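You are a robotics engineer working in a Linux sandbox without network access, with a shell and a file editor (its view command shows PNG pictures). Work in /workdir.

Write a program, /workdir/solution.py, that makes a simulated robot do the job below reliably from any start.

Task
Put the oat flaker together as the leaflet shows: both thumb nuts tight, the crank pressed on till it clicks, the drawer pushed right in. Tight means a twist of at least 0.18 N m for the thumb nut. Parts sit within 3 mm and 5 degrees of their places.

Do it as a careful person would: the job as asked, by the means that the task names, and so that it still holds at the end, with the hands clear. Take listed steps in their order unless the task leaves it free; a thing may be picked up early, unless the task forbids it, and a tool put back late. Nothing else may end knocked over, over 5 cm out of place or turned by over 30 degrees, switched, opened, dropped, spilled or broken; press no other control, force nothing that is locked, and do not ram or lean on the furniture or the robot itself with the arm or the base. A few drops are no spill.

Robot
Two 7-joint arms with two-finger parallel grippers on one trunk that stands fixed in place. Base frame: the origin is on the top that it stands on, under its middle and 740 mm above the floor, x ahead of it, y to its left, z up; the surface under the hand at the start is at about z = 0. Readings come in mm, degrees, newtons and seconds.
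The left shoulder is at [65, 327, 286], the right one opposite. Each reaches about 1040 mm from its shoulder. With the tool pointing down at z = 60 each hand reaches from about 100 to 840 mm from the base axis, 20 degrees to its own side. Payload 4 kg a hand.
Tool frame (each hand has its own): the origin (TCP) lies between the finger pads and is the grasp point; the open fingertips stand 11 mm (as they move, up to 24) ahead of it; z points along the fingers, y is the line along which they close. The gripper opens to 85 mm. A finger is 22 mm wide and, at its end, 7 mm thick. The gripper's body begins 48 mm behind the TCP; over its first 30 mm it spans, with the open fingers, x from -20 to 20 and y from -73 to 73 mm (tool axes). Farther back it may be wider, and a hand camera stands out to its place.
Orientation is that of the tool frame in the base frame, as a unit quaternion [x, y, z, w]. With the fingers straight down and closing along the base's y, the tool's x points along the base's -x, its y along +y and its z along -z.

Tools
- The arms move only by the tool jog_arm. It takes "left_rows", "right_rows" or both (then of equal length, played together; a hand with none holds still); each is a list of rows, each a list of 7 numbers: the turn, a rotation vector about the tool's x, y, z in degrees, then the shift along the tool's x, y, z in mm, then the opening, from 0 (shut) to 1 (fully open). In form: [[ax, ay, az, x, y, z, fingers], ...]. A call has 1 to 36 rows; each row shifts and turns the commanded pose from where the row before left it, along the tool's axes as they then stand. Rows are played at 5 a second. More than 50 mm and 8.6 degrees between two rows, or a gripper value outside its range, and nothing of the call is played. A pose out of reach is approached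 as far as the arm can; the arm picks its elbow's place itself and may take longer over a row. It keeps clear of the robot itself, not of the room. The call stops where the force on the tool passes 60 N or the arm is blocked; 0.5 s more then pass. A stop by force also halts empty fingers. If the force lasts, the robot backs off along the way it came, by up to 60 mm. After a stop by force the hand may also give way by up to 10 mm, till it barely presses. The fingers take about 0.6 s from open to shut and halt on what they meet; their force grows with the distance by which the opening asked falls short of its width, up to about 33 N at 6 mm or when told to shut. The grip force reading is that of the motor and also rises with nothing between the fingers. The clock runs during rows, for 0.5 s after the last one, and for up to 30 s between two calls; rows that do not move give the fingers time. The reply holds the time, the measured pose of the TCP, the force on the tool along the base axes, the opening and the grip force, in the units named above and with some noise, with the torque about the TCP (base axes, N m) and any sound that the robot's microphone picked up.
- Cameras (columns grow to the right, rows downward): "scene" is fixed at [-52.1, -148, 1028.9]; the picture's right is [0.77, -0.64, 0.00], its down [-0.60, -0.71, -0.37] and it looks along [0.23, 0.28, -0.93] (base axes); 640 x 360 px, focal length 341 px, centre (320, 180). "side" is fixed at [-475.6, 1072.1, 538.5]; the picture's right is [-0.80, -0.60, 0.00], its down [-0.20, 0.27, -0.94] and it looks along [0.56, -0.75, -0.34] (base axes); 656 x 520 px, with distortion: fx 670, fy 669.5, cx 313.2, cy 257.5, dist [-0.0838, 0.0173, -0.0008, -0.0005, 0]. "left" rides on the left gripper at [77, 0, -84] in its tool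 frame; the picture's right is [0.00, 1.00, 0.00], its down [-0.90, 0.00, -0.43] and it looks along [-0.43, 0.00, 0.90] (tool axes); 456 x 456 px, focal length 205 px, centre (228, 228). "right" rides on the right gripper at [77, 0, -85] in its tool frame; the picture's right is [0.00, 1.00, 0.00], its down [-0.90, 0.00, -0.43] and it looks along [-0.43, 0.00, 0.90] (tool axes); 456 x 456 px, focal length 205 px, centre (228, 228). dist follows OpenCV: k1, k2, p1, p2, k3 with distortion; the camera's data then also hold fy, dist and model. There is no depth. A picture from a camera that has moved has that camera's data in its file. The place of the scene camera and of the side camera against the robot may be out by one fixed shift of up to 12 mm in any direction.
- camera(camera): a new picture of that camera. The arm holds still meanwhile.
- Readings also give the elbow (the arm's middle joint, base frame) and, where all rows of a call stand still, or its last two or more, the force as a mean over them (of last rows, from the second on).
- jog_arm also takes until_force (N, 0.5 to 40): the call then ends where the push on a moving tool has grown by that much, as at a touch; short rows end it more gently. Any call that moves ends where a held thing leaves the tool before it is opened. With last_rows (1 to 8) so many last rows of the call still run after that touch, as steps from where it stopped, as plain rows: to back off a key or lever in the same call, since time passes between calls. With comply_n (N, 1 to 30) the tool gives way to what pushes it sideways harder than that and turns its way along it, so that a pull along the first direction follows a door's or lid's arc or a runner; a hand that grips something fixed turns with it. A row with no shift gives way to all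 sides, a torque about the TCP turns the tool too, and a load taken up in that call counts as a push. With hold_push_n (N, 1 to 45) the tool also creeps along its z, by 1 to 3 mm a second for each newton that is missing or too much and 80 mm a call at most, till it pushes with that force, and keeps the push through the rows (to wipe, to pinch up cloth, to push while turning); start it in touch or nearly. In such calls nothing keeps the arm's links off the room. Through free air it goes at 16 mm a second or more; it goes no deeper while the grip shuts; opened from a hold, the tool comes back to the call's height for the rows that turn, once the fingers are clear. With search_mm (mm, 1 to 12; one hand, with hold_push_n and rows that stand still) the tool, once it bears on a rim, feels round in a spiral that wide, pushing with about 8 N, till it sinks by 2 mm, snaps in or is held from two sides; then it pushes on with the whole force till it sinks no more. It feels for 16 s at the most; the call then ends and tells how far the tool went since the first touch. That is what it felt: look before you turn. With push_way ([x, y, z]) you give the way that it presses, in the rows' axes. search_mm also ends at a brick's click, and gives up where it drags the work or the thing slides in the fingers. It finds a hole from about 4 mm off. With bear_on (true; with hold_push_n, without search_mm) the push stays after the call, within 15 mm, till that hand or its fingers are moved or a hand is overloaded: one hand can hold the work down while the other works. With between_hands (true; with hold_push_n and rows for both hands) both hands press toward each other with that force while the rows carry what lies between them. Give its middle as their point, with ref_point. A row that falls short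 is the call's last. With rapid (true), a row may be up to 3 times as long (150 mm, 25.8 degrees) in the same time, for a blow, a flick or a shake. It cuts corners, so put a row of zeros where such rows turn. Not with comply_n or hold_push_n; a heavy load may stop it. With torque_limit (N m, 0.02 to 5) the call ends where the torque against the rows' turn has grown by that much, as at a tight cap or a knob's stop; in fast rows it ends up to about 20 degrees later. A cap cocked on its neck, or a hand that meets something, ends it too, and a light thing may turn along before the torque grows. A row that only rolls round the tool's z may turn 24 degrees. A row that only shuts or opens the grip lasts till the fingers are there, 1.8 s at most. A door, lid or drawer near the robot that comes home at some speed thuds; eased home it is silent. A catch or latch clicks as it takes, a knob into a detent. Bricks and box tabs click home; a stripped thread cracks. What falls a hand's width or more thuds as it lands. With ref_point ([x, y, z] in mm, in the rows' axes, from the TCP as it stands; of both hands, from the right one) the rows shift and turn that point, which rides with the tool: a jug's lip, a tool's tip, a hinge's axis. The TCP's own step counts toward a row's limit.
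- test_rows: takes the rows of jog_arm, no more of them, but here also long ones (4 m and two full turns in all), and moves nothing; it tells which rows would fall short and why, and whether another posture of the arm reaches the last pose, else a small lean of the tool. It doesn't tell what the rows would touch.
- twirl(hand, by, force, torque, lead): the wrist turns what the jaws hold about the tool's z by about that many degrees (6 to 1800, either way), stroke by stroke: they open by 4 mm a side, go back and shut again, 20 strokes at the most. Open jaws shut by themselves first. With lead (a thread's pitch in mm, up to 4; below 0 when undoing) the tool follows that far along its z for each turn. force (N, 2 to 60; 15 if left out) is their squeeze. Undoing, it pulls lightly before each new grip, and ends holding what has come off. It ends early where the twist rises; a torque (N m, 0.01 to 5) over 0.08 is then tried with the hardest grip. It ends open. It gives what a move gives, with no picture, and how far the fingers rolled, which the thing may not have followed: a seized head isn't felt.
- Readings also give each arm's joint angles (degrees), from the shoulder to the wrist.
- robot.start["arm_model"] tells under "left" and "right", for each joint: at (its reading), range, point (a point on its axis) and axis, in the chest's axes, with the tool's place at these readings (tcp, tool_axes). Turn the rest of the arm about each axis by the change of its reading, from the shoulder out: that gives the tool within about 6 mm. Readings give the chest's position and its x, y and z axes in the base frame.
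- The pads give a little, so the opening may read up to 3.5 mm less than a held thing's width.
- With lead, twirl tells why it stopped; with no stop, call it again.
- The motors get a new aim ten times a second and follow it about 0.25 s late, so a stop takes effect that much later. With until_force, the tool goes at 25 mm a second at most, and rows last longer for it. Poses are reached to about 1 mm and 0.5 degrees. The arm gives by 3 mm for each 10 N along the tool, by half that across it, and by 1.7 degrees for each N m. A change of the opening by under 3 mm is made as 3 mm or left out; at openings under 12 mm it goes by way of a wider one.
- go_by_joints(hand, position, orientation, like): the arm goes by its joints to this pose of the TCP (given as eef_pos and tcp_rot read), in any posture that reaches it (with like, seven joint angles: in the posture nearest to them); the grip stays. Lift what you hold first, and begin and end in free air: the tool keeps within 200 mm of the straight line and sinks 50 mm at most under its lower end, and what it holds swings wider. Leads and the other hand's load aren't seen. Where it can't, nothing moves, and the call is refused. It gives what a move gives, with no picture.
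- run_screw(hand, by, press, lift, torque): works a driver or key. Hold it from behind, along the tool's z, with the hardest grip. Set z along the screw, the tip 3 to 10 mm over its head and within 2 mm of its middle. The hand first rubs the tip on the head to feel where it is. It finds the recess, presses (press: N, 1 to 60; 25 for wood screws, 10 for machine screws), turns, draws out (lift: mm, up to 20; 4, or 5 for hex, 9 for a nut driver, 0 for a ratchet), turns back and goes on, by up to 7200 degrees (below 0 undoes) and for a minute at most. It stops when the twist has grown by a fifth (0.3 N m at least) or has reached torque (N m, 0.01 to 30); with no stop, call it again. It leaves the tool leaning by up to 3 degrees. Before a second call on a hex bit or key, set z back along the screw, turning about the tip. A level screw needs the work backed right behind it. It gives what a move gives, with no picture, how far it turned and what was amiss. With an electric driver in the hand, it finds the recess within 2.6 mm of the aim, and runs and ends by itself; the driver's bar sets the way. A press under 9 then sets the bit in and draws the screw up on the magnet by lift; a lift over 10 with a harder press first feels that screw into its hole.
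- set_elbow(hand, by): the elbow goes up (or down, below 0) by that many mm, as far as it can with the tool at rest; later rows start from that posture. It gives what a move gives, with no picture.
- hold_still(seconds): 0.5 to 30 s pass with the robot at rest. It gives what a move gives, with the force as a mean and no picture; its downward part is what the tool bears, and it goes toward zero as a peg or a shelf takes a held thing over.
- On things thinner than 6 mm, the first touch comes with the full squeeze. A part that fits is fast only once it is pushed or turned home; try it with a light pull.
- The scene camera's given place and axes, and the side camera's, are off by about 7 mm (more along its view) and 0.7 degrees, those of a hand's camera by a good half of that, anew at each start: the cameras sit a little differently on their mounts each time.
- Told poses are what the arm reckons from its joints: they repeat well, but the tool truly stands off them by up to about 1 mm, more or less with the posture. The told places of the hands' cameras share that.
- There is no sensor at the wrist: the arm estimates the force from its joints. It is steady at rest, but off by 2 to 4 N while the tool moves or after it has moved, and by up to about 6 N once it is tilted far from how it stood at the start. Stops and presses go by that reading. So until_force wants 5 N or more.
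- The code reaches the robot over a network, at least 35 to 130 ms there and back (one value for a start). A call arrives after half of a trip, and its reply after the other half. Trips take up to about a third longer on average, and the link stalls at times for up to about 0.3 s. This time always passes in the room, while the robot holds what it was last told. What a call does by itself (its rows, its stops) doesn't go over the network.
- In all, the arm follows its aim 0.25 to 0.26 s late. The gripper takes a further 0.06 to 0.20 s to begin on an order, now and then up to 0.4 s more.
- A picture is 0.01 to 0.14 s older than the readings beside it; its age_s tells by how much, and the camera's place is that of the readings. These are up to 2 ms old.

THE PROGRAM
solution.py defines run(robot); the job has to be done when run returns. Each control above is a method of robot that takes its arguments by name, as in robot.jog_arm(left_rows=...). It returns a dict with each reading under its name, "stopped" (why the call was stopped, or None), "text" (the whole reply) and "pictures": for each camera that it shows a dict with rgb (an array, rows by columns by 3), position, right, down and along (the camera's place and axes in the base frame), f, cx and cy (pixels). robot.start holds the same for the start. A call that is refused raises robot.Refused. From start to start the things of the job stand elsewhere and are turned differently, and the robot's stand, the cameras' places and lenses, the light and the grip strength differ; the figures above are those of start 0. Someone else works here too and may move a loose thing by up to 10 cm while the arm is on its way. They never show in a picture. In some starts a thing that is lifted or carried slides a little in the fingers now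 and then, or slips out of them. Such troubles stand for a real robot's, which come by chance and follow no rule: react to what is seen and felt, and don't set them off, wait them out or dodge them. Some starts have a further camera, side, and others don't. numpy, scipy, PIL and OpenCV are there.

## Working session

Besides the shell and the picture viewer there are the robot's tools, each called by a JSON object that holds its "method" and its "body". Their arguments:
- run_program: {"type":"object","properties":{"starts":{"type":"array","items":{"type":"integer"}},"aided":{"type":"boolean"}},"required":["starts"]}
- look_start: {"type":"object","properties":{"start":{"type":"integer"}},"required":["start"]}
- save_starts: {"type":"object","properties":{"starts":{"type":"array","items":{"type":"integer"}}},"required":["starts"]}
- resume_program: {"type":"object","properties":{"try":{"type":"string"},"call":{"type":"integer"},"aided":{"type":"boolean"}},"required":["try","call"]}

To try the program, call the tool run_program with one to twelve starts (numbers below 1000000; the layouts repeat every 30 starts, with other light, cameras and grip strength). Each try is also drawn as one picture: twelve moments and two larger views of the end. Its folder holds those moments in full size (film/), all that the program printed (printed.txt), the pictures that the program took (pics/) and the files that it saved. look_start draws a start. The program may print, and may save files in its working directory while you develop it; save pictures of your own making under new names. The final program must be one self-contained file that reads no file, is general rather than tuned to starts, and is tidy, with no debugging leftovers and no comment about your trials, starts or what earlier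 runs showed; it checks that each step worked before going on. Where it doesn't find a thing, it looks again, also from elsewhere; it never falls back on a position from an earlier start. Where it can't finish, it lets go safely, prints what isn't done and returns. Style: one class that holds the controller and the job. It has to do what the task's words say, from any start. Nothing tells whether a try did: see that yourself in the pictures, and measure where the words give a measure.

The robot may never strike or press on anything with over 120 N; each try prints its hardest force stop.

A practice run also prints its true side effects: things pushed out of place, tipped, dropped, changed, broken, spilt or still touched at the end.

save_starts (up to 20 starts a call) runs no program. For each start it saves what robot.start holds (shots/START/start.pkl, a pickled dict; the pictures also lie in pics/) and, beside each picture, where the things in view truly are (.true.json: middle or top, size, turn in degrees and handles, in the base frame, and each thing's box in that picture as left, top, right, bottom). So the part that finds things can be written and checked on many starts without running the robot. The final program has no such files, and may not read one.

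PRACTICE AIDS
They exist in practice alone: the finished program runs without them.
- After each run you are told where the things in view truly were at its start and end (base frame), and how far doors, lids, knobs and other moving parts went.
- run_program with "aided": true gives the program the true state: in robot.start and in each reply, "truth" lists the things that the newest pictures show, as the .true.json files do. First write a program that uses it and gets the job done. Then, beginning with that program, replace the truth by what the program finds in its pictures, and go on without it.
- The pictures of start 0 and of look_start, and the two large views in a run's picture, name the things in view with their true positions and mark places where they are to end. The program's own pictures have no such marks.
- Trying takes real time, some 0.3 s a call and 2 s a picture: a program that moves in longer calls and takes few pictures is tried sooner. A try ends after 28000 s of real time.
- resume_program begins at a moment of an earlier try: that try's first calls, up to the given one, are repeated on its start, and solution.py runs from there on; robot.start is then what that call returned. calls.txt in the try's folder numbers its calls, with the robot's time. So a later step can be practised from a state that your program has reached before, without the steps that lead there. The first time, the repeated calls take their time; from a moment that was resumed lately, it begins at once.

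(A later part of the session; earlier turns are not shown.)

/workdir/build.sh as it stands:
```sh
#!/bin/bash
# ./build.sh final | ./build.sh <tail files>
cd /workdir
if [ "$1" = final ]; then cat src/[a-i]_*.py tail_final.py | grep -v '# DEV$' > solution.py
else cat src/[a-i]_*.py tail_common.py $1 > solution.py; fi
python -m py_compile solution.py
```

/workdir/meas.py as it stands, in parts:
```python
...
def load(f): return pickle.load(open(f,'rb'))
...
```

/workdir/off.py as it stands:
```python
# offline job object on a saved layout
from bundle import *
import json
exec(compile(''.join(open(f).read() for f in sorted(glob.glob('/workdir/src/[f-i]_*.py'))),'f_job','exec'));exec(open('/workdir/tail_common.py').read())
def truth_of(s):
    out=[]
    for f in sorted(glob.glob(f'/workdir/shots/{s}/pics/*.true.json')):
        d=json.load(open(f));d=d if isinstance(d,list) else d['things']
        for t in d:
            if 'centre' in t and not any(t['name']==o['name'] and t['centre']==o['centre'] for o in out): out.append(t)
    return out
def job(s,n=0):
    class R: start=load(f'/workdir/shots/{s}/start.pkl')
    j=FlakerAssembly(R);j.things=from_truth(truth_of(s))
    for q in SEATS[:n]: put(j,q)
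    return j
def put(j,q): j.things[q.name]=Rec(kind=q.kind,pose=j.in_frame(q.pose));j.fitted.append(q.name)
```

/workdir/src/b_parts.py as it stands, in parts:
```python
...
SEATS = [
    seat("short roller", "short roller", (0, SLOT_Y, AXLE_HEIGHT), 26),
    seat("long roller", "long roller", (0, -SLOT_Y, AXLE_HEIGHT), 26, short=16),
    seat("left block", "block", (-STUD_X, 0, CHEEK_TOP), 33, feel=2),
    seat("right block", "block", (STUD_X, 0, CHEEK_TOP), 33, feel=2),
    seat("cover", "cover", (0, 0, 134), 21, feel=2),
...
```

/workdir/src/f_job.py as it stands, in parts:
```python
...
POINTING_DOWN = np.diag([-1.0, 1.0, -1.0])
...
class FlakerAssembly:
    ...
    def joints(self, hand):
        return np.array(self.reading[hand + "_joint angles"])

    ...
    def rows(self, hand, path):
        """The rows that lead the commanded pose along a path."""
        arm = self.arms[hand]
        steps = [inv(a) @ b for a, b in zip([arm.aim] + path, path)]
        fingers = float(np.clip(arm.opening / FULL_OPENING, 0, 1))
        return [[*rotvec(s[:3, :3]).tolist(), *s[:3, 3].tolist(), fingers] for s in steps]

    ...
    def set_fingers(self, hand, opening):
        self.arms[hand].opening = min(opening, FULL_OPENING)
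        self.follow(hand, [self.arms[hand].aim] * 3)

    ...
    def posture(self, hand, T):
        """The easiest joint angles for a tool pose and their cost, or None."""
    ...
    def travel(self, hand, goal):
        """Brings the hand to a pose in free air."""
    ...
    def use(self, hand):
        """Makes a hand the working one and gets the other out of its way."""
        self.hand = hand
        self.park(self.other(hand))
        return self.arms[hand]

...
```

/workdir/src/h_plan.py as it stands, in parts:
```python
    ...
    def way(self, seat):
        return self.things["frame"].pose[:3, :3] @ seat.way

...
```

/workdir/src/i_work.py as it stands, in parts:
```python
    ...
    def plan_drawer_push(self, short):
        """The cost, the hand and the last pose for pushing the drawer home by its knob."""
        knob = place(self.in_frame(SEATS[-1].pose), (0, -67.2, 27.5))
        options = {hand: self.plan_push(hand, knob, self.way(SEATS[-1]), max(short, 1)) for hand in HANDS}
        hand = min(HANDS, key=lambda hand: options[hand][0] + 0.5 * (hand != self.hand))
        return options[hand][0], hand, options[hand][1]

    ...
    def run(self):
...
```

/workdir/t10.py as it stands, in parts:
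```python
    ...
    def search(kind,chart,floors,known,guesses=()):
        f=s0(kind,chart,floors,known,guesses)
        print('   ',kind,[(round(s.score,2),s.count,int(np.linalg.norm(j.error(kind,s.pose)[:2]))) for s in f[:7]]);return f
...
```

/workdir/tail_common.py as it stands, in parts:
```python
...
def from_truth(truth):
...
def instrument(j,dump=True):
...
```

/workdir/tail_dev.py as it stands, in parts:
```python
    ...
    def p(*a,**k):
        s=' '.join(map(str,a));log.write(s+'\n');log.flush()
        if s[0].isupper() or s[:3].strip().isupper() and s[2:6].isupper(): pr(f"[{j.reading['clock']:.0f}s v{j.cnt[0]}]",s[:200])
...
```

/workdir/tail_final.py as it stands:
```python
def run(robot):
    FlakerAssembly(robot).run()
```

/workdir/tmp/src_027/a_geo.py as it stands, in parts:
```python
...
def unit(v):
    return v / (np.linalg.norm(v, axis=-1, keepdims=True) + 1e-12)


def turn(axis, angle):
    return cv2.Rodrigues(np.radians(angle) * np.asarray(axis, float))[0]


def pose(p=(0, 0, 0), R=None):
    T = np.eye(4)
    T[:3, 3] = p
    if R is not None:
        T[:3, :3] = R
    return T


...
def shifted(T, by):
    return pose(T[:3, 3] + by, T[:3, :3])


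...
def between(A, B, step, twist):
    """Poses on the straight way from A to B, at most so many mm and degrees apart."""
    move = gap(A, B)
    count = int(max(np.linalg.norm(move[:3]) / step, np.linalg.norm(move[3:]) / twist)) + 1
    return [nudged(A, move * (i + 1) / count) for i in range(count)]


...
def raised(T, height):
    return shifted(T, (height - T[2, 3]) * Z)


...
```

{"method": "run_program", "body": {"starts": [73,80,82,83,87,91,90,97,72,92], "aided": true}}

```text
start 73: the program ran to its end; ended at 1280 s after 516 calls; force stops 0; side effects: none; picture: runs/032_start73/film.png
truly, at the start (base frame, mm): oat flaker frame middle [314.0, 111.0, 78.0], turned -82.0 degrees; short roller middle [364.0, 376.0, 28.0], turned -2.0 degrees; long roller middle [303.0, 364.0, 28.0], turned -2.0 degrees; bearing block middle [203.0, 258.0, 19.0], turned -78.0 degrees; bearing block middle [447.0, 270.0, 15.0], turned -4.0 degrees; roller cover middle [242.0, 370.0, 21.0], turned -92.0 degrees; oat hopper middle [436.0, -360.0, 39.0], turned -170.0 degrees; oat drawer middle [204.0, -334.0, 31.0], turned -180.0 degrees; thumb nut middle [199.0, -224.0, 17.0], turned -90.0 degrees; thumb nut middle [259.0, -224.0, 17.0], turned -90.0 degrees; flaker crank middle [305.0, -337.0, 19.0], turned -95.0 degrees; oat flaker leaflet middle [557.0, 269.0, 133.0], turned -93.0 degrees; roller board middle [303.0, 333.0, 16.0], turned -92.0 degrees; hopper board middle [259.0, -299.0, 9.0], turned -90.0 degrees
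truly, at the end (base frame, mm): oat flaker frame middle [312.0, 112.0, 78.0], turned -84.0 degrees; short roller middle [350.0, 115.0, 100.0], turned 6.0 degrees; long roller middle [315.0, 99.0, 100.0], turned -174.0 degrees; bearing block middle [326.0, 155.0, 119.0], turned -83.0 degrees; bearing block middle [336.0, 73.0, 119.0], turned 96.0 degrees; roller cover middle [331.0, 113.0, 137.0], turned -84.0 degrees; oat hopper middle [332.0, 113.0, 171.0], turned -70.0 degrees; oat drawer middle [319.0, 112.0, 37.0], turned -84.0 degrees; thumb nut middle [327.0, 156.0, 148.0], turned -2.0 degrees; thumb nut middle [336.0, 72.0, 148.0], turned -129.0 degrees; flaker crank middle [321.0, 18.0, 70.0], turned 6.0 degrees; arepa press middle [401.0, 875.0, 180.0], turned -92.0 degrees
[1109s v93] Setback with the drawer: the drawer is not where it was
[1265s v108] The oat flaker is assembled.
real 3238 cpu 104

start 80: the program ran to its end; ended at 1363 s after 571 calls; force stops 0; side effects: none; picture: runs/032_start80/film.png
truly, at the start (base frame, mm): oat flaker frame middle [247.0, 284.0, 78.0], turned -73.0 degrees; short roller middle [276.0, 566.0, 28.0], turned 5.0 degrees; long roller middle [218.0, 546.0, 28.0], turned 5.0 degrees; bearing block middle [106.0, 482.0, 15.0], turned -171.0 degrees; bearing block middle [315.0, 458.0, 23.0], turned 32.0 degrees; roller cover middle [156.0, 545.0, 21.0], turned -85.0 degrees; oat hopper middle [7.0, -123.0, 39.0], turned -157.0 degrees; oat drawer middle [205.0, -173.0, 31.0], turned -175.0 degrees; thumb nut middle [190.0, -64.0, 17.0], turned -85.0 degrees; thumb nut middle [250.0, -59.0, 17.0], turned -85.0 degrees; flaker crank middle [305.0, -168.0, 19.0], turned -91.0 degrees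; roller board middle [221.0, 516.0, 16.0], turned -85.0 degrees; hopper board middle [256.0, -134.0, 9.0], turned -85.0 degrees; oat flaker leaflet middle [483.0, 468.0, 133.0], turned -76.0 degrees; arepa press middle [255.0, 1066.0, 180.0], turned -85.0 degrees
truly, at the end (base frame, mm): oat flaker frame middle [254.0, 278.0, 78.0], turned -55.0 degrees; short roller middle [286.0, 300.0, 100.0], turned 35.0 degrees; long roller middle [263.0, 268.0, 100.0], turned -145.0 degrees; bearing block middle [246.0, 325.0, 119.0], turned 125.0 degrees; bearing block middle [293.0, 255.0, 119.0], turned -56.0 degrees; roller cover middle [271.0, 289.0, 137.0], turned 125.0 degrees; oat hopper middle [270.0, 289.0, 171.0], turned -125.0 degrees; oat drawer middle [260.0, 283.0, 37.0], turned -55.0 degrees; thumb nut middle [246.0, 324.0, 148.0], turned -159.0 degrees; thumb nut middle [294.0, 255.0, 148.0], turned -156.0 degrees; flaker crank middle [306.0, 200.0, 70.0], turned 35.0 degrees; oat flaker leaflet middle [483.0, 468.0, 133.0], turned -76.0 degrees; roller board middle [220.0, 516.0, 16.0], turned -85.0 degrees
[1198s v107] Setback with the drawer: the drawer slipped out of the fingers
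[1348s v122] The oat flaker is assembled.
real 3391 cpu 103

start 82: the program ran to its end; ended at 1338 s after 564 calls; force stops 0; side effects: none; picture: runs/032_start82/film.png
truly, at the start (base frame, mm): oat flaker frame middle [260.0, 81.0, 78.0], turned -72.0 degrees; short roller middle [319.0, 355.0, 28.0], turned 1.0 degrees; long roller middle [260.0, 340.0, 28.0], turned 1.0 degrees; bearing block middle [215.0, 230.0, 23.0], turned -89.0 degrees; bearing block middle [374.0, 222.0, 19.0], turned -94.0 degrees; roller cover middle [198.0, 343.0, 21.0], turned -89.0 degrees; oat hopper middle [489.0, -50.0, 39.0], turned 72.0 degrees; oat drawer middle [198.0, -377.0, 31.0], turned -179.0 degrees; thumb nut middle [191.0, -267.0, 17.0], turned -89.0 degrees; thumb nut middle [251.0, -266.0, 17.0], turned -89.0 degrees; flaker crank middle [299.0, -378.0, 19.0], turned -94.0 degrees; oat flaker leaflet middle [546.0, 245.0, 133.0], turned -86.0 degrees; roller board middle [261.0, 309.0, 16.0], turned -89.0 degrees; hopper board middle [252.0, -341.0, 9.0], turned -89.0 degrees
truly, at the end (base frame, mm): oat flaker frame middle [275.0, 85.0, 78.0], turned -80.0 degrees; short roller middle [313.0, 92.0, 100.0], turned 10.0 degrees; long roller middle [279.0, 73.0, 100.0], turned -170.0 degrees; bearing block middle [288.0, 131.0, 119.0], turned -80.0 degrees; bearing block middle [302.0, 48.0, 119.0], turned -81.0 degrees; roller cover middle [295.0, 89.0, 137.0], turned -80.0 degrees; oat hopper middle [295.0, 88.0, 171.0], turned 81.0 degrees; oat drawer middle [282.0, 89.0, 37.0], turned -80.0 degrees; thumb nut middle [288.0, 130.0, 148.0], turned -90.0 degrees; thumb nut middle [302.0, 47.0, 148.0], turned -129.0 degrees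; flaker crank middle [292.0, -7.0, 70.0], turned 10.0 degrees; arepa press middle [332.0, 855.0, 180.0], turned -89.0 degrees; dish cloth middle [92.0, 823.0, 162.0], its own corners [[14.0, 891.0, 161.0], [15.0, 887.0, 163.0], [166.0, 890.0, 162.0], [165.0, 891.0, 161.0]], 52% lying open
truly, parts that move: arepa press lid turns from 0 (shut) to 110 (open) degrees: 110 at the start, 110 to 110 on the way, 110 at the end
[1079s v98] Setback with the drawer: the way down is out of reach
[1139s v102] Setback with the drawer: the way down is out of reach
[1164s v103]   LOOK FAILED the right hand fell short of a pose
[1322s v121] The oat flaker is assembled.
real 3418 cpu 118

start 83: the program ran to its end; ended at 1343 s after 517 calls; force stops 0; side effects: none; picture: runs/032_start83/film.png
truly, at the start (base frame, mm): oat flaker frame middle [252.0, 59.0, 78.0], turned -98.0 degrees; short roller middle [303.0, 334.0, 28.0], turned 5.0 degrees; long roller middle [245.0, 315.0, 28.0], turned 5.0 degrees; bearing block middle [207.0, 203.0, 23.0], turned -85.0 degrees; bearing block middle [382.0, 39.0, 15.0], turned -170.0 degrees; roller cover middle [183.0, 314.0, 21.0], turned -85.0 degrees; oat hopper middle [508.0, -162.0, 39.0], turned -158.0 degrees; oat drawer middle [230.0, -404.0, 31.0], turned -175.0 degrees; thumb nut middle [216.0, -295.0, 17.0], turned -85.0 degrees; thumb nut middle [275.0, -290.0, 17.0], turned -85.0 degrees; flaker crank middle [331.0, -399.0, 19.0], turned -91.0 degrees; oat flaker leaflet middle [538.0, 221.0, 133.0], turned -87.0 degrees; hopper board middle [282.0, -365.0, 9.0], turned -85.0 degrees; roller board middle [248.0, 285.0, 16.0], turned -85.0 degrees
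truly, at the end (base frame, mm): oat flaker frame middle [252.0, 59.0, 78.0], turned -98.0 degrees; short roller middle [290.0, 54.0, 100.0], turned -8.0 degrees; long roller middle [252.0, 46.0, 100.0], turned 172.0 degrees; bearing block middle [278.0, 99.0, 119.0], turned -98.0 degrees; bearing block middle [266.0, 14.0, 119.0], turned -98.0 degrees; roller cover middle [272.0, 56.0, 137.0], turned -98.0 degrees; oat hopper middle [272.0, 56.0, 171.0], turned -102.0 degrees; oat drawer middle [259.0, 57.0, 37.0], turned -98.0 degrees; thumb nut middle [266.0, 15.0, 148.0], turned -107.0 degrees; thumb nut middle [277.0, 98.0, 148.0], turned -111.0 degrees; flaker crank middle [241.0, -34.0, 70.0], turned -8.0 degrees; arepa press middle [284.0, 835.0, 180.0], turned -85.0 degrees; dish cloth middle [46.0, 786.0, 162.0], its own corners [[-36.0, 849.0, 161.0], [-35.0, 846.0, 163.0], [115.0, 858.0, 162.0], [114.0, 859.0, 161.0]], 52% lying open
truly, parts that move: arepa press lid turns from 0 (shut) to 110 (open) degrees: 110 at the start, 110 to 110 on the way, 110 at the end
[758s v75] Setback with the right nut: the right hand met something
[768s v76]   LOOK FAILED the left hand fell short of a pose
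[1322s v110] The oat flaker is assembled.
real 3332 cpu 96

start 87: the program ran to its end; ended at 1549 s after 721 calls; force stops 0; side effects: none; picture: runs/032_start87/film.png
truly, at the start (base frame, mm): oat flaker frame middle [228.0, 260.0, 78.0], turned -110.0 degrees; short roller middle [260.0, 540.0, 28.0], turned -7.0 degrees; long roller middle [199.0, 533.0, 28.0], turned -7.0 degrees; bearing block middle [194.0, 95.0, 15.0], turned 115.0 degrees; bearing block middle [284.0, 406.0, 23.0], turned 175.0 degrees; roller cover middle [139.0, 545.0, 21.0], turned -97.0 degrees; oat hopper middle [272.0, 10.0, 39.0], turned 7.0 degrees; oat drawer middle [89.0, -179.0, 31.0], turned 174.0 degrees; thumb nut middle [96.0, -69.0, 17.0], turned -96.0 degrees; thumb nut middle [155.0, -76.0, 17.0], turned -96.0 degrees; flaker crank middle [189.0, -193.0, 19.0], turned -102.0 degrees; roller board middle [196.0, 503.0, 16.0], turned -97.0 degrees; oat flaker leaflet middle [478.0, 336.0, 133.0], turned -91.0 degrees; dish cloth middle [135.0, 1024.0, 162.0], its own corners [[65.0, 1102.0, 161.0], [66.0, 1098.0, 163.0], [216.0, 1082.0, 162.0], [215.0, 1083.0, 161.0]], 52% lying open; hopper board middle [147.0, -150.0, 9.0], turned -96.0 degrees
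truly, at the end (base frame, mm): oat flaker frame middle [278.0, 222.0, 78.0], turned -84.0 degrees; short roller middle [316.0, 225.0, 100.0], turned 6.0 degrees; long roller middle [281.0, 210.0, 100.0], turned -174.0 degrees; bearing block middle [302.0, 183.0, 119.0], turned 96.0 degrees; bearing block middle [293.0, 266.0, 119.0], turned 96.0 degrees; roller cover middle [297.0, 224.0, 137.0], turned 96.0 degrees; oat hopper middle [297.0, 224.0, 171.0], turned 13.0 degrees; oat drawer middle [232.0, 217.0, 37.0], turned -83.0 degrees; thumb nut middle [302.0, 183.0, 148.0], turned -109.0 degrees; thumb nut middle [293.0, 266.0, 148.0], turned -43.0 degrees; flaker crank middle [289.0, 130.0, 70.0], turned 6.0 degrees; roller board middle [196.0, 503.0, 16.0], turned -97.0 degrees; oat flaker leaflet middle [478.0, 336.0, 133.0], turned -91.0 degrees
[1031s v93] Setback with the crank: the crank slipped out of the fingers
[1274s v116] Setback with the drawer: it found no way there; nothing moved
[1312s v120] Setback with the drawer: it found no way there; nothing moved
[1351s v124] Setback with the drawer: it found no way there; nothing moved
[1390s v128] Setback with the drawer: it found no way there; nothing moved
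[1429s v132] Setback with the drawer: it found no way there; nothing moved
[1467s v136] Setback with the drawer: it found no way there; nothing moved
[1506s v140] Setback with the drawer: it found no way there; nothing moved
[1543s v144] Setback with the drawer: it found no way there; nothing moved
[1543s v144] Stopped because the drawer could not be fitted. Not done: drawer.
real 3763 cpu 113

start 91: the program ran to its end; ended at 561 s after 311 calls; force stops 0; side effects: none; picture: runs/032_start91/film.png
truly, at the start (base frame, mm): oat flaker frame middle [263.0, 30.0, 78.0], turned -101.0 degrees; short roller middle [291.0, 328.0, 28.0], turned -6.0 degrees; long roller middle [230.0, 320.0, 28.0], turned -6.0 degrees; bearing block middle [173.0, 217.0, 23.0], turned -96.0 degrees; bearing block middle [378.0, 171.0, 15.0], turned -149.0 degrees; roller cover middle [170.0, 331.0, 21.0], turned -96.0 degrees; oat hopper middle [217.0, -121.0, 39.0], turned -94.0 degrees; oat drawer middle [169.0, -414.0, 31.0], turned 175.0 degrees; thumb nut middle [174.0, -304.0, 17.0], turned -95.0 degrees; thumb nut middle [234.0, -310.0, 17.0], turned -95.0 degrees; flaker crank middle [270.0, -426.0, 19.0], turned -100.0 degrees; oat flaker leaflet middle [526.0, 158.0, 133.0], turned -92.0 degrees; roller board middle [228.0, 290.0, 16.0], turned -96.0 degrees; hopper board middle [227.0, -384.0, 9.0], turned -95.0 degrees
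truly, at the end (base frame, mm): oat flaker frame middle [263.0, 30.0, 78.0], turned -101.0 degrees; short roller middle [300.0, 22.0, 100.0], turned -11.0 degrees; long roller middle [262.0, 15.0, 100.0], turned -11.0 degrees; bearing block middle [291.0, 68.0, 119.0], turned -101.0 degrees; bearing block middle [275.0, -15.0, 119.0], turned -101.0 degrees; roller cover middle [169.0, 331.0, 21.0], turned -96.0 degrees; oat hopper middle [217.0, -121.0, 39.0], turned -94.0 degrees; oat drawer middle [169.0, -414.0, 31.0], turned 175.0 degrees; thumb nut middle [174.0, -304.0, 17.0], turned -95.0 degrees; thumb nut middle [234.0, -310.0, 17.0], turned -95.0 degrees; flaker crank middle [270.0, -426.0, 19.0], turned -100.0 degrees; arepa press lid middle [514.0, 816.0, 330.0], turned to 110.0 degrees (shut 0.0, open 110.0); arepa press middle [344.0, 819.0, 180.0], turned -91.0 degrees; dish cloth middle [103.0, 794.0, 162.0], its own corners [[27.0, 865.0, 161.0], [28.0, 861.0, 163.0], [179.0, 859.0, 162.0], [178.0, 860.0, 161.0]], 52% lying open; hopper board middle [227.0, -384.0, 9.0], turned -95.0 degrees
truly, parts that move: arepa press lid turns from 0 (shut) to 110 (open) degrees: 110 at the start, 110 to 110 on the way, 110 at the end
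[390s v52] Setback with the cover: the way down is out of reach
[413s v55] Setback with the cover: the way down is out of reach
[436s v58] Setback with the cover: the way down is out of reach
[460s v61] Setback with the cover: the way down is out of reach
[483s v64] Setback with the cover: the way down is out of reach
[507s v67] Setback with the cover: the way down is out of reach
[530s v70] Setback with the cover: the way down is out of reach
[554s v73] Setback with the cover: the way down is out of reach
[554s v73] Stopped because the cover could not be fitted. Not done: cover, left nut, right nut, hopper, crank, drawer.
real 1359 cpu 138

start 90: the program ran to its end; ended at 1325 s after 525 calls; force stops 0; side effects: none; picture: runs/032_start90/film.png
truly, at the start (base frame, mm): oat flaker frame middle [305.0, 166.0, 78.0], turned -93.0 degrees; short roller middle [282.0, 444.0, 28.0], turned 7.0 degrees; long roller middle [224.0, 422.0, 28.0], turned 7.0 degrees; bearing block middle [170.0, 311.0, 23.0], turned -108.0 degrees; bearing block middle [243.0, 20.0, 15.0], turned -47.0 degrees; roller cover middle [163.0, 418.0, 21.0], turned -83.0 degrees; oat hopper middle [409.0, -3.0, 39.0], turned -139.0 degrees; oat drawer middle [194.0, -264.0, 31.0], turned 173.0 degrees; thumb nut middle [202.0, -154.0, 17.0], turned -97.0 degrees; thumb nut middle [261.0, -161.0, 17.0], turned -97.0 degrees; flaker crank middle [294.0, -279.0, 19.0], turned -102.0 degrees; oat flaker leaflet middle [523.0, 330.0, 133.0], turned -82.0 degrees; roller board middle [228.0, 391.0, 16.0], turned -83.0 degrees; hopper board middle [253.0, -236.0, 9.0], turned -97.0 degrees
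truly, at the end (base frame, mm): oat flaker frame middle [305.0, 166.0, 78.0], turned -93.0 degrees; short roller middle [343.0, 163.0, 100.0], turned -3.0 degrees; long roller middle [306.0, 153.0, 100.0], turned 177.0 degrees; bearing block middle [327.0, 207.0, 119.0], turned -93.0 degrees; bearing block middle [323.0, 123.0, 119.0], turned -93.0 degrees; roller cover middle [325.0, 165.0, 137.0], turned -93.0 degrees; oat hopper middle [325.0, 164.0, 171.0], turned -112.0 degrees; oat drawer middle [312.0, 163.0, 37.0], turned -93.0 degrees; thumb nut middle [327.0, 207.0, 148.0], turned -24.0 degrees; thumb nut middle [323.0, 123.0, 148.0], turned -147.0 degrees; flaker crank middle [301.0, 72.0, 70.0], turned -3.0 degrees; roller board middle [229.0, 391.0, 16.0], turned -83.0 degrees
[490s v67] Setback with the left nut: the right hand met something
[801s v80] Setback with the right nut: the right hand met something
[812s v81]   LOOK FAILED the left hand fell short of a pose
[1315s v112] The oat flaker is assembled.
real 3356 cpu 96

start 97: the program ran to its end; ended at 1371 s after 517 calls; force stops 0; side effects: none; picture: runs/032_start97/film.png
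truly, at the start (base frame, mm): oat flaker frame middle [316.0, 51.0, 78.0], turned -87.0 degrees; short roller middle [347.0, 337.0, 28.0], turned 6.0 degrees; long roller middle [289.0, 317.0, 28.0], turned 6.0 degrees; bearing block middle [240.0, 197.0, 23.0], turned 89.0 degrees; bearing block middle [383.0, 232.0, 23.0], turned -72.0 degrees; roller cover middle [227.0, 314.0, 21.0], turned -84.0 degrees; oat hopper middle [427.0, -70.0, 39.0], turned 94.0 degrees; oat drawer middle [291.0, -403.0, 31.0], turned -174.0 degrees; thumb nut middle [274.0, -294.0, 17.0], turned -84.0 degrees; thumb nut middle [334.0, -288.0, 17.0], turned -84.0 degrees; flaker crank middle [392.0, -395.0, 19.0], turned -89.0 degrees; oat flaker leaflet middle [584.0, 204.0, 133.0], turned -85.0 degrees; roller board middle [293.0, 286.0, 16.0], turned -84.0 degrees; hopper board middle [342.0, -362.0, 9.0], turned -84.0 degrees
truly, at the end (base frame, mm): oat flaker frame middle [318.0, 54.0, 78.0], turned -86.0 degrees; short roller middle [356.0, 56.0, 100.0], turned 4.0 degrees; long roller middle [320.0, 41.0, 100.0], turned -176.0 degrees; bearing block middle [334.0, 97.0, 119.0], turned 94.0 degrees; bearing block middle [341.0, 13.0, 119.0], turned -86.0 degrees; roller cover middle [338.0, 55.0, 137.0], turned -86.0 degrees; oat hopper middle [338.0, 55.0, 171.0], turned 94.0 degrees; oat drawer middle [325.0, 55.0, 37.0], turned -86.0 degrees; thumb nut middle [341.0, 13.0, 148.0], turned -105.0 degrees; thumb nut middle [335.0, 97.0, 148.0], turned -98.0 degrees; flaker crank middle [328.0, -40.0, 70.0], turned 4.0 degrees; arepa press middle [315.0, 837.0, 180.0], turned -84.0 degrees; dish cloth middle [79.0, 783.0, 162.0], its own corners [[-5.0, 844.0, 161.0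], [-4.0, 840.0, 163.0], [146.0, 856.0, 162.0], [145.0, 857.0, 161.0]], 52% lying open
truly, parts that move: arepa press lid turns from 0 (shut) to 110 (open) degrees: 110 at the start, 110 to 110 on the way, 110 at the end
[687s v77] Setback with the right nut: the right hand met something
[698s v78]   LOOK FAILED the left hand fell short of a pose
[1358s v115] The oat flaker is assembled.
real 3542 cpu 95

start 72: the program ran to its end; ended at 1164 s after 483 calls; force stops 0; side effects: none; picture: runs/032_start72/film.png
truly, at the start (base frame, mm): oat flaker frame middle [343.0, 91.0, 78.0], turned -101.0 degrees; short roller middle [417.0, 387.0, 28.0], turned -3.0 degrees; long roller middle [357.0, 376.0, 28.0], turned -3.0 degrees; bearing block middle [265.0, 273.0, 23.0], turned 121.0 degrees; bearing block middle [494.0, 421.0, 15.0], turned 40.0 degrees; roller cover middle [296.0, 383.0, 21.0], turned -93.0 degrees; oat hopper middle [447.0, -100.0, 39.0], turned 73.0 degrees; oat drawer middle [247.0, -335.0, 31.0], turned 177.0 degrees; thumb nut middle [248.0, -225.0, 17.0], turned -93.0 degrees; thumb nut middle [308.0, -228.0, 17.0], turned -93.0 degrees; flaker crank middle [347.0, -344.0, 19.0], turned -99.0 degrees; oat flaker leaflet middle [633.0, 199.0, 133.0], turned -93.0 degrees; roller board middle [356.0, 345.0, 16.0], turned -93.0 degrees; hopper board middle [304.0, -303.0, 9.0], turned -93.0 degrees
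truly, at the end (base frame, mm): oat flaker frame middle [343.0, 91.0, 78.0], turned -101.0 degrees; short roller middle [381.0, 83.0, 100.0], turned -11.0 degrees; long roller middle [342.0, 78.0, 100.0], turned 169.0 degrees; bearing block middle [371.0, 128.0, 119.0], turned 79.0 degrees; bearing block middle [355.0, 45.0, 119.0], turned -101.0 degrees; roller cover middle [363.0, 87.0, 137.0], turned -101.0 degrees; oat hopper middle [363.0, 87.0, 171.0], turned 93.0 degrees; oat drawer middle [350.0, 90.0, 37.0], turned -102.0 degrees; thumb nut middle [371.0, 128.0, 148.0], turned -150.0 degrees; thumb nut middle [354.0, 46.0, 148.0], turned -32.0 degrees; flaker crank middle [325.0, -1.0, 70.0], turned -11.0 degrees
[921s v78] Setback with the crank: the fingers missed the crank
[1148s v102] The oat flaker is assembled.
real 2982 cpu 98

start 92: the program ran to its end; ended at 1200 s after 472 calls; force stops 0; side effects: none; picture: runs/032_start92/film.png
truly, at the start (base frame, mm): oat flaker frame middle [320.0, 114.0, 78.0], turned -102.0 degrees; short roller middle [348.0, 404.0, 28.0], turned 3.0 degrees; long roller middle [288.0, 387.0, 28.0], turned 3.0 degrees; bearing block middle [247.0, 277.0, 23.0], turned -87.0 degrees; bearing block middle [400.0, 304.0, 19.0], turned -110.0 degrees; roller cover middle [227.0, 389.0, 21.0], turned -87.0 degrees; oat hopper middle [416.0, -75.0, 39.0], turned 46.0 degrees; oat drawer middle [244.0, -340.0, 31.0], turned -174.0 degrees; thumb nut middle [227.0, -231.0, 17.0], turned -84.0 degrees; thumb nut middle [287.0, -225.0, 17.0], turned -84.0 degrees; flaker crank middle [345.0, -332.0, 19.0], turned -89.0 degrees; oat flaker leaflet middle [556.0, 245.0, 133.0], turned -89.0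 degrees; roller board middle [290.0, 357.0, 16.0], turned -87.0 degrees; hopper board middle [295.0, -299.0, 9.0], turned -84.0 degrees
truly, at the end (base frame, mm): oat flaker frame middle [321.0, 116.0, 78.0], turned -102.0 degrees; short roller middle [359.0, 108.0, 100.0], turned -12.0 degrees; long roller middle [320.0, 103.0, 100.0], turned 168.0 degrees; bearing block middle [333.0, 71.0, 119.0], turned -102.0 degrees; bearing block middle [350.0, 154.0, 119.0], turned -102.0 degrees; roller cover middle [341.0, 113.0, 137.0], turned -102.0 degrees; oat hopper middle [341.0, 112.0, 171.0], turned 68.0 degrees; oat drawer middle [329.0, 115.0, 37.0], turned -102.0 degrees; thumb nut middle [350.0, 154.0, 148.0], turned 21.0 degrees; thumb nut middle [332.0, 71.0, 148.0], turned -17.0 degrees; flaker crank middle [303.0, 25.0, 70.0], turned -12.0 degrees; arepa press middle [366.0, 900.0, 180.0], turned -88.0 degrees
[1184s v99] The oat flaker is assembled.
real 2977 cpu 94
```

```bash
cd /workdir; grep -n "way down" -B3 -A0 runs/032_start91/log.txt | cut -c1-420 | head -9; echo; grep -n "way down" -B3 -A0 runs/032_start82/log.txt | cut -c1-420 | head -9; echo; grep -n "found no way" -B6 runs/032_start87/log.txt | cut -c1-420 | head -8; for s in 83 90 97; do echo; grep -n "met something" -B5 -A2 runs/032_start$s/log.txt | cut -c1-220; done
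```

```text
55-== plan cover [('left', 10.3, -45), ('left', 14.9, -45)] 379.9
56-  reach left [169.66 337.79 114.61] [-0.07 -0.7  -0.71] 26 left hand would fall short: row 20, 23, 24, 25, 26 (row 20: the arm would meet the robot's body; short by 10.0 mm and 3.0 degrees; no clear posture reaches the last pose from here; it does with the tool turned by [2.0, 21.0, -21.0] degrees about the base axes)
57-  reach left [169.66 337.79 114.61] [-0.07 -0.7  -0.71] 12 left hand would fall short: row 5, 6, 7, 8, 9, 10, 11, 12 (row 5: the arm would meet the robot's body; short by 12.0 mm and 0.0 degrees; no clear posture reaches the last pose from here; it does with the tool turned by [2.0, 21.0, -21.0] degrees about the base axes)
58:Setback with the cover: the way down is out of reach
--
60-  stock cover 0.79 [v55] err [-0.3  0.2  0.4] tilt 0.4/0
61-== plan cover [('left', 13.4, -45), ('left', 18.0, -45)] 400.6
62-  reach left [169.27 338.04 114.13] [-0.07 -0.7  -0.71] 12 left hand would fall short: row 4, 5, 6, 7, 8, 9, 10, 11, 12 (row 4: the arm would meet the robot's body; short by 4.0 mm and 0.0 degrees; no clear posture reaches the last pose from here; it does with the tool turned by [2.0, 21.0, -21.0] degrees about the base axes)
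63:Setback with the cover: the way down is out of reach

142-  frame [ 1.11  2.38  0.08 -0.02 -0.19  0.5 ] 0.76 1148 [v98] err [ 1.2  1.5 -0.4] tilt 0.1/0
143-  seat crank [ 0.64 -0.43  0.53] 0.73 889 [v98] err [ 0.7  0.9 -1.3] tilt 90.6/90
144-== plan drawer [None, ('left', 6.5, -30)] 1046.9
145:Setback with the drawer: the way down is out of reach
146-  stock other board 0.63 [v102] err [  0.9   0.  -10.7] tilt 0.1/0
147-  stock drawer 0.54 [v102] err [ 0.3 -0.1 -1.7] tilt 0.1/0
148-== plan drawer [None, ('left', 6.5, 20)] 1118.8
149:Setback with the drawer: the way down is out of reach

161-picked drawer right lean 0 width 61.9 [ 35.1  35.7   4.7 116.9  -6.   27.5  93.4]
162-  held [-0.79 -0.24 -0.45  0.19 -0.95  0.32] 0.71 232 [v111] err [ 1.4  0.9 -1.8] tilt 0.8/0
163-  held [0.57 0.17 0.55 0.13 0.54 0.1 ] 0.64 238 [v112] err [ 1.1  0.5 -2.2] tilt 0.4/1
164-  insert left 52.1 off [-51.89  -5.1   -1.04] [-0.5  1.1 -2. ] False
165-  frame [ 0.63  0.59 -0.1   0.06 -0.04 -0.06] 0.75 1099 [v116] err [-0.6  1.  -0.9] tilt 0.0/0
166-  seat drawer [-0.28 53.89  0.1 ] 0.73 1266 [v116] err [-0.7  0.6 -0.9] tilt 0.3/0
167:Setback with the drawer: it found no way there; nothing moved
168-  frame [-0.22 -0.13  0.3   0.    0.04  0.01] 0.74 1075 [v120] err [-0.8  0.9 -0.6] tilt 0.1/0

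96-  seat right nut [-0.16  0.01 -7.63] 0.83 144 [v70] err [-0.2 -0.4 -0.4] tilt 0.8/0
97-  frame [ 0.05  0.48  0.44  0.08  0.06 -0.01] 0.74 299 [v71] err [ 0.2  0.4 -0.3] tilt 0.1/0
98-  seat right nut [-1.89  0.54 -4.3 ] 0.63 144 [v71] err [-0.6 -1.9 -3.3] tilt 0.6/0
99-  frame [ 0.12 -0.48 -0.69 -0.24 -0.06 -0.02] 0.77 1343 [v75] err [ 0.3  0.3 -1. ] tilt 0.2/0
100-  seat right nut [-0.3  -0.2  -7.68] 0.72 574 [v75] err [ 0.3 -0.1 -0.5] tilt 0.4/0
101:Setback with the right nut: the right hand met something
102-  frame [-0.29  0.04  0.22  0.04  0.17 -0.09] 0.79 269 [v76] err [ 0.2  0.3 -0.7] tilt 0.2/0
103-  seat right nut [  1.65   0.26 -10.71] 0.72 143 [v76] err [0.3 1.8 2.7] tilt 0.5/0

75-  seat left nut [-0.18 -0.26 -6.57] 0.7 144 [v62] err [ 0.1 -0.7 -0.9] tilt 0.9/0
76-  frame [-0.27 -0.51  0.42 -0.07 -0.   -0.25] 0.75 363 [v63] err [-0.7 -0.5  0.2] tilt 0.2/0
77-  seat left nut [  1.61  -0.53 -10.14] 0.69 144 [v63] err [0.4 0.8 3.1] tilt 0.4/0
78-  frame [ 1.23  0.03  0.41 -0.2  -0.2   0.01] 0.77 1330 [v67] err [ 0.2 -0.2  0.5] tilt 0.1/0
79-  seat left nut [ 0.06 -0.13 -7.76] 0.72 573 [v67] err [ 0.6 -0.2  1. ] tilt 0.3/0
80:Setback with the left nut: the right hand met something
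81-  frame [-0.15  0.46  0.04  0.13 -0.   -0.02] 0.84 406 [v68] err [0.1 0.1 0.6] tilt 0.1/0
82-  seat left nut [-0.29  0.56 -6.87] 0.73 144 [v68] err [-0.3 -0.4  0.2] tilt 0.2/0
--
101-  seat right nut [-0.06  0.21 -6.75] 0.72 144 [v75] err [-0.6 -0.5 -0.5] tilt 0.7/0
102-  frame [-0.39  0.27 -0.   -0.02  0.1  -0.11] 0.66 289 [v76] err [-0.3 -0.3  0. ] tilt 0.1/0
103-  seat right nut [  2.32  -1.2  -10.95] 0.57 144 [v76] err [0.9 2.1 3.7] tilt 0.5/0
104-  frame [ 0.84  0.16  0.5   0.03 -0.06 -0.06] 0.74 1383 [v80] err [ 0.5 -0.2  0.5] tilt 0.1/0
105-  seat right nut [-0.25 -0.06 -7.47] 0.71 573 [v80] err [ 0.3 -0.2  0.7] tilt 1.0/0
106:Setback with the right nut: the right hand met something
107-  frame [-0.43 -0.16 -0.04 -0.    0.07 -0.02] 0.79 278 [v81] err [ 0.1 -0.3  0.5] tilt 0.1/0
108-  seat right nut [-2.6  -0.57 -2.2 ] 0.73 143 [v81] err [ 0.4 -3.  -4.6] tilt 0.5/0

99-  seat right nut [-0.18  0.13 -7.11] 0.71 143 [v72] err [-0.8 -0.  -1. ] tilt 0.7/0
100-  frame [ 0.08  0.19  0.32 -0.02 -0.04 -0.05] 0.68 261 [v73] err [ 0.4  0.  -0.7] tilt 0.3/0
101-  seat right nut [ 1.32 -1.22 -9.96] 0.62 142 [v73] err [0.5 1.9 2.2] tilt 0.5/0
102-  frame [ 0.37 -0.48  0.34 -0.01  0.05  0.18] 0.68 1271 [v77] err [ 0.8 -0.5 -0.3] tilt 0.2/0
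103-  seat right nut [-0.34 -0.17 -7.12] 0.68 575 [v77] err [ 0.2 -0.2 -0.3] tilt 1.1/0
104:Setback with the right nut: the right hand met something
105-  frame [-0.23  0.12  0.09 -0.    0.03 -0.02] 0.61 281 [v78] err [ 0.6 -0.4 -0.2] tilt 0.2/0
106-  seat right nut [  2.25  -0.43 -10.55] 0.69 144 [v78] err [0.1 2.4 3.2] tilt 0.4/0
```

```bash
cd /workdir && ls runs/032_start87 | grep -v pkl; grep -n "go_by_joints" runs/032_start87/calls.txt | cut -c1-260 | sed -n 1,30p | tail -22; grep -c . runs/032_start87/calls.txt
```

```text
calls.txt
film
film.png
log.txt
pics
printed.txt
solution.py
255:255 446.4 s go_by_joints
281:281 488.6 s go_by_joints
320:320 743.9 s go_by_joints
397:397 1044.8 s go_by_joints
414:414 1075.4 s go_by_joints
470:470 1164.6 s go_by_joints
513:513 1243.0 s go_by_joints
531:531 1270.5 s go_by_joints
544:544 1290.4 s go_by_joints
556:556 1310.3 s go_by_joints
569:569 1329.2 s go_by_joints
581:581 1349.3 s go_by_joints
594:594 1368.2 s go_by_joints
606:606 1388.0 s go_by_joints
619:619 1407.1 s go_by_joints
631:631 1427.1 s go_by_joints
644:644 1445.2 s go_by_joints
656:656 1465.3 s go_by_joints
669:669 1483.5 s go_by_joints
681:681 1503.4 s go_by_joints
694:694 1521.5 s go_by_joints
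706:706 1541.3 s go_by_joints
713
```

```bash
cd /workdir && sed -n 140,175p runs/032_start82/log.txt | cut -c1-330; grep -n "missed" -B6 -A6 runs/032_start72/log.txt | cut -c1-200
```

```text
  press [24.11  3.29  3.91 -1.36] [ -0.2 -26.1   4.9] 5.3 35.4 [ 1.1   3.5   0.5  -1.09 -0.21 -1.22]
  relaxed [-1.3 -1.6 -1.1] [-1.5  0.3 -2.2]
  frame [ 1.11  2.38  0.08 -0.02 -0.19  0.5 ] 0.76 1148 [v98] err [ 1.2  1.5 -0.4] tilt 0.1/0
  seat crank [ 0.64 -0.43  0.53] 0.73 889 [v98] err [ 0.7  0.9 -1.3] tilt 90.6/90
== plan drawer [None, ('left', 6.5, -30)] 1046.9
Setback with the drawer: the way down is out of reach
  stock other board 0.63 [v102] err [  0.9   0.  -10.7] tilt 0.1/0
  stock drawer 0.54 [v102] err [ 0.3 -0.1 -1.7] tilt 0.1/0
== plan drawer [None, ('left', 6.5, 20)] 1118.8
Setback with the drawer: the way down is out of reach
  LOOK FAILED the right hand fell short of a pose
  stock other board 0.63 [v106] err [  0.5   0.1 -10.5] tilt 0.2/0
  stock drawer 0.56 [v106] err [ 0.3 -0.2 -1.2] tilt 0.3/0
== plan drawer [None, ('right', 6.6, -36)] 1171.0
  lying drawer [-0.22 -0.32  0.09  0.57  0.48 -0.16] 0.54 of 0.56 [v108] err [ 0.3 -0.7 -1. ] tilt 0.6/0
picked drawer right lean -36 width 62.4 [-35.7  41.6  29.3 142.6 -46.7  48.3  21.3]
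  held [-0.78 -0.65 -0.14  0.18  0.24 -0.33] 0.76 286 [v109] err [ 0.6  0.6 -0.9] tilt 0.4/0
== plan drawer [('right', 0.2, 0), None] 1200.8
  lying drawer [ 0.79 -0.47 -1.16  0.12  0.01 -0.35] 0.69 of 0.56 [v111] err [ 1.5 -0.3 -1.3] tilt 0.2/0
picked drawer right lean 0 width 61.9 [ 21.3  34.7 -18.8 124.4  26.1  24.6  88.8]
  held [-0.36 -0.08 -0.09 -0.1  -0.52 -0.01] 0.76 244 [v112] err [ 1.2  0.7 -1.3] tilt 0.4/0
  held [-0.16  0.07  0.47 -0.    0.1   0.02] 0.78 246 [v113] err [ 1.4  0.2 -1.2] tilt 0.4/0
  insert left 52.3 off [-51.6   -8.45  -0.65] [-1.2  0.6 -1.7] False
  frame [-0.92 -1.32 -0.01 -0.07  0.02  0.09] 0.8 1062 [v117] err [ 0.3  0.3 -0.4] tilt 0.0/0
  seat drawer [ 1.2  52.66  0.35] 0.8 1103 [v117] err [ 0.3  0.2 -0.8] tilt 0.3/0
  drawer None 4.294547956078571 [-0.6  0.5 -0.3]
  drawer stopped in row 8 (right hand): the force on the tool changed by as much as was asked; the commanded pose now lies on the row's line, as far along as the tool got -0.2272698240440836 [-1.5  0.2 -0.8]
  frame [-0.24 -0.14 -0.15 -0.07  0.13  0.16] 0.78 1154 [v121] err [ 0.2  0.2 -0.5] tilt 0.2/0
  seat drawer [ 1.89 -0.06 -1.16] 0.79 734 [v121] err [ 0.1 -0.6  0.6] tilt 0.3/0
The oat flaker is assembled.
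111-  insert left 0.3 off [ 0.19 -0.27  0.29] [0.  0.4 2. ] True
112-  frame [-0.31  0.37 -0.24  0.    0.05 -0.18] 0.77 185 [v76] err [-0.3 -0.  -0.2] tilt 0.2/0
113-  seat hopper [-0.25 -0.24 -0.59] 0.85 258 [v76] err [-0.4 -0.3  0.9] tilt 0.1/0
114-== plan crank [('right', 2.7, 20), None] 906.4
115-  lying crank [-0.95  0.41  1.52 -0.27 -0.53 -0.14] 0.45 of 0.62 [v78] err [ -3.5 -55.2   1.5] tilt 89.4/90
116-picked crank right lean 20 width 0.0 [-20.4  42.3 -28.3 116.1  22.7  47.9 153.9]
117:Setback with the crank: the fingers missed the crank
118-  stock one board 0.72 [v82] err [ -0.7  -0.3 -10.9] tilt 0.1/0
119-  stock drawer 0.75 [v82] err [-0.5 -0.3 -0.7] tilt 0.3/0
120-  stock crank 0.71 [v82] err [ 0.5 -0.5 -0.9] tilt 90.1/90
121-== plan crank [('right', 2.6, 20), None] 953.7
122-  lying crank [-0.37 -0.99 -0.38 -0.13  0.19  0.43] 0.75 of 0.71 [v84] err [ 0.3 -1.2 -1.3] tilt 90.0/90
123-picked crank right lean 20 width 4.8 [-15.2  46.1 -36.  114.   28.1  51.4 147. ]
```

```bash
cd /workdir && cat t10.py | head -20; cat > t13.py <<'E'
from off import *
import pickle
def at(run,n):
    d=pickle.load(open(f'/workdir/runs/{run}/v{n:03d}.pkl','rb'));j=job(int(run.split('start')[1])%30)
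    j.things={k:Rec(**t) for k,t in d['things'].items()};j.fitted=d['fitted'];j.hand=d['hand'];return j,d
j,d=at('032_start87',116)
c,h,T=j.plan_drawer_push(53.9);print(d['hand'],c,h,T.round(2));G=shifted(T,-66*j.way(SEATS[-1]));print(j.posture(h,G).joints.round())
print(j.posture(d['hand'],d['view']['tool']).joints.round())
for back in (0,100,200,-100):
  for z in (380,330):
    a=shifted(raised(G,z),back*unit((j.arms[h].shoulder-G[:3,3])*(X+Y)));p=j.posture(h,a);print(back,z,p and p.joints.round())
E
python t13.py; cat runs/0{25,28,29,32}*/log.txt | grep "  lying" | python -c "
import sys,re,collections
R=collections.defaultdict(list)
for l in sys.stdin:
    m=re.search(r'lying (.*?) \[.*?\] ([\d.]+) of ([\d.]+).*err \[(.*?)\]',l)
    if not m: continue
    e=max(abs(float(x)) for x in m[4].split());k=m[1].split()[-1]
    if e>6: print('FALSE',m[1],m[2],m[3],e)
    else: R[k].append((round(float(m[2])/min(float(m[3]),.75),2),float(m[2])))
for k,v in R.items(): print(k,len(v),sorted(v)[:5])
"
```

```text
# offline stock on a run's first views
from off import *
import resource
def mk(run,upto=32,first=1):
    vs=[lv(f'{run}/v{i:03d}.pkl') for i in range(first,upto+1)];d=vs[-1][2]
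    j=job(int(run.split('start')[1])%30);j.things=vs[-1][1];j.fitted=d['fitted']
    truth={}
    for v in vs:
        for t in v[2]['truth']:
            if 'centre' in t: truth[t['name'],tuple(np.round(np.array(t['centre'])/20))]=t
    truth=list(truth.values())
    def error(k,T):
        c=place(T,CENTRE.get(k,(0,0,0)));ts=[t for t in truth if KIND.get(t['name'],t['name'])==k]
        return min(((c-t['centre']).round(1) for t in ts),key=np.linalg.norm) if ts else None
    j.error=error
    views=[v[0] for v in vs]
    for v in views: v.pose=v.told@d['mounts'][v.hand]
    return j,views
if __name__=='__main__':
    import builtins
left 1.1465333990004503 right [[ -0.57  -0.11   0.81 201.2 ]
 [ -0.06   0.99   0.09 214.09]
 [ -0.82   0.    -0.57  45.82]
 [  0.     0.     0.     1.  ]]
[ 99.  63. -17.  86.  71.  78.  30.]
[  25.  -20.    0.  134.   -4.   64. -119.]
0 380 None
0 330 None
100 380 None
100 330 None
200 380 None
200 330 None
-100 380 None
-100 330 None
FALSE hopper 0.43 0.78 99.1
FALSE crank 0.45 0.62 55.2
FALSE drawer 0.42 0.78 72.5
roller 45 [(0.94, 0.61), (0.94, 0.64), (0.97, 0.72), (0.97, 0.73), (0.97, 0.73)]
block 45 [(0.95, 0.62), (1.04, 0.77), (1.11, 0.82), (1.12, 0.73), (1.13, 0.85)]
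cover 16 [(1.15, 0.85), (1.15, 0.86), (1.16, 0.87), (1.16, 0.87), (1.18, 0.85)]
hopper 18 [(0.77, 0.43), (0.79, 0.48), (0.84, 0.49), (0.88, 0.44), (0.88, 0.5)]
crank 41 [(0.69, 0.45), (0.85, 0.56), (0.88, 0.57), (0.89, 0.58), (0.92, 0.6)]
drawer 30 [(0.77, 0.58), (0.85, 0.56), (0.87, 0.52), (0.87, 0.62), (0.88, 0.66)]
nut 24 [(0.8, 0.52), (0.85, 0.64), (0.88, 0.66), (0.89, 0.67), (0.89, 0.67)]
frame 3 [(1.13, 0.7), (1.3, 0.79), (1.64, 0.69)]
```

```bash
cd /workdir && cat > tmp/tail_reach.py <<'E'
def run(robot):
    j=FlakerAssembly(robot);instrument(j);j.things=from_truth(robot.start['truth'])
    def bis(h,f,lo=60,hi=188):
        why=''
        for k in range(5):
            m=(lo+hi)/2;t=robot.test_rows(**{h+'_rows':j.rows(h,between(j.arms[h].aim,f(hi+40),150,40)+[f(m)])})['text']
            if 'fall short' not in t: hi=m
            else: lo=m;why=t
        return f"{hi:.0f}/{next((d for d in range(40,230,2) if j.posture(h,f(d))),None)}"+('b' if 'body' in why else 'o' if 'other' in why else '?')
    j.use('left');b=j.arms['left'].shoulder*(1,1,0)
    def R(lean,az=90): return turn(Z,az)@turn(Y,lean)@turn(Z,180)@POINTING_DOWN
    j.travel('left',pose((300,380,300),R(45)));print(R(45))
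    for op in (85,40):
        j.set_fingers('left',op)
        for z in (30,115,200):
            print('left',op,z,[bis('left',lambda d:pose(b+(d,t,z),R(45))) for t in (10,50,90)])
    j.use('right');j.travel('right',pose((300,200,300),R(-20)))
    for op in (85,40):
        j.set_fingers('right',op)
        for z in (30,115):
            print('right',op,z,[bis('right',lambda d:pose(b+(d,t,z),R(-20))) for t in (0,-40,-80)])
    j.set_fingers('right',0)
    for z in (40,115):
        print('mast',z,[bis('right',lambda d:pose((d,0,z),R(0,az))) for az in (90,0,180)])
E
./build.sh tmp/tail_reach.py
```

```text
(no output)
```

{"method": "run_program", "body": {"starts": [1], "aided": true}}

```text
start 1: the program ran to its end; ended at 55 s after 195 calls; force stops 0; side effects: none; picture: runs/033_start1/film.png
truly, at the start (base frame, mm): oat flaker frame middle [263.0, 30.0, 78.0], turned -101.0 degrees; short roller middle [291.0, 328.0, 28.0], turned -6.0 degrees; long roller middle [230.0, 320.0, 28.0], turned -6.0 degrees; bearing block middle [173.0, 217.0, 23.0], turned -96.0 degrees; bearing block middle [378.0, 171.0, 15.0], turned -149.0 degrees; roller cover middle [170.0, 331.0, 21.0], turned -96.0 degrees; oat hopper middle [217.0, -121.0, 39.0], turned -94.0 degrees; oat drawer middle [169.0, -414.0, 31.0], turned 175.0 degrees; thumb nut middle [174.0, -304.0, 17.0], turned -95.0 degrees; thumb nut middle [234.0, -310.0, 17.0], turned -95.0 degrees; flaker crank middle [270.0, -426.0, 19.0], turned -100.0 degrees; oat flaker leaflet middle [526.0, 158.0, 133.0], turned -92.0 degrees; roller board middle [228.0, 290.0, 16.0], turned -96.0 degrees; hopper board middle [227.0, -384.0, 9.0], turned -95.0 degrees
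truly, at the end (base frame, mm): oat flaker frame middle [263.0, 30.0, 78.0], turned -101.0 degrees; short roller middle [291.0, 328.0, 28.0], turned -6.0 degrees; long roller middle [230.0, 320.0, 28.0], turned -6.0 degrees; bearing block middle [173.0, 217.0, 23.0], turned -96.0 degrees; bearing block middle [378.0, 171.0, 15.0], turned -149.0 degrees; roller cover middle [170.0, 331.0, 21.0], turned -96.0 degrees; oat hopper middle [217.0, -121.0, 39.0], turned -94.0 degrees; oat drawer middle [169.0, -414.0, 31.0], turned 175.0 degrees; thumb nut middle [174.0, -304.0, 17.0], turned -95.0 degrees; thumb nut middle [234.0, -310.0, 17.0], turned -95.0 degrees; flaker crank middle [270.0, -426.0, 19.0], turned -100.0 degrees; oat flaker leaflet middle [526.0, 158.0, 133.0], turned -92.0 degrees; roller board middle [228.0, 290.0, 16.0], turned -96.0 degrees; arepa press middle [344.0, 819.0, 180.0], turned -91.0 degrees
truly, parts that move: arepa press lid turns from 0 (shut) to 110 (open) degrees: 110 at the start, 110 to 110 on the way, 110 at the end
[[ 0.    1.   -0.  ]
 [ 0.71 -0.   -0.71]
 [-0.71  0.   -0.71]]
left 85 30 ['124/106b', '96/74b', '64/None?']
left 85 115 ['124/104b', '96/74b', '64/40?']
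left 85 200 ['116/104b', '96/74b', '64/40?']
left 40 30 ['104/106b', '72/74b', '64/None?']
left 40 115 ['104/104b', '80/74b', '64/40?']
left 40 200 ['100/104b', '80/74b', '64/40?']
right 85 30 ['132/112b', '108/110b', '64/92?']
right 85 115 ['132/126b', '108/122b', '68/106o']
right 40 30 ['124/112b', '96/110b', '64/92?']
right 40 115 ['124/126b', '104/122o', '68/106o']
mast 40 ['88/114b', '64/114?', '104/164b']
mast 115 ['64/112?', '64/112?', '84/146b']
```

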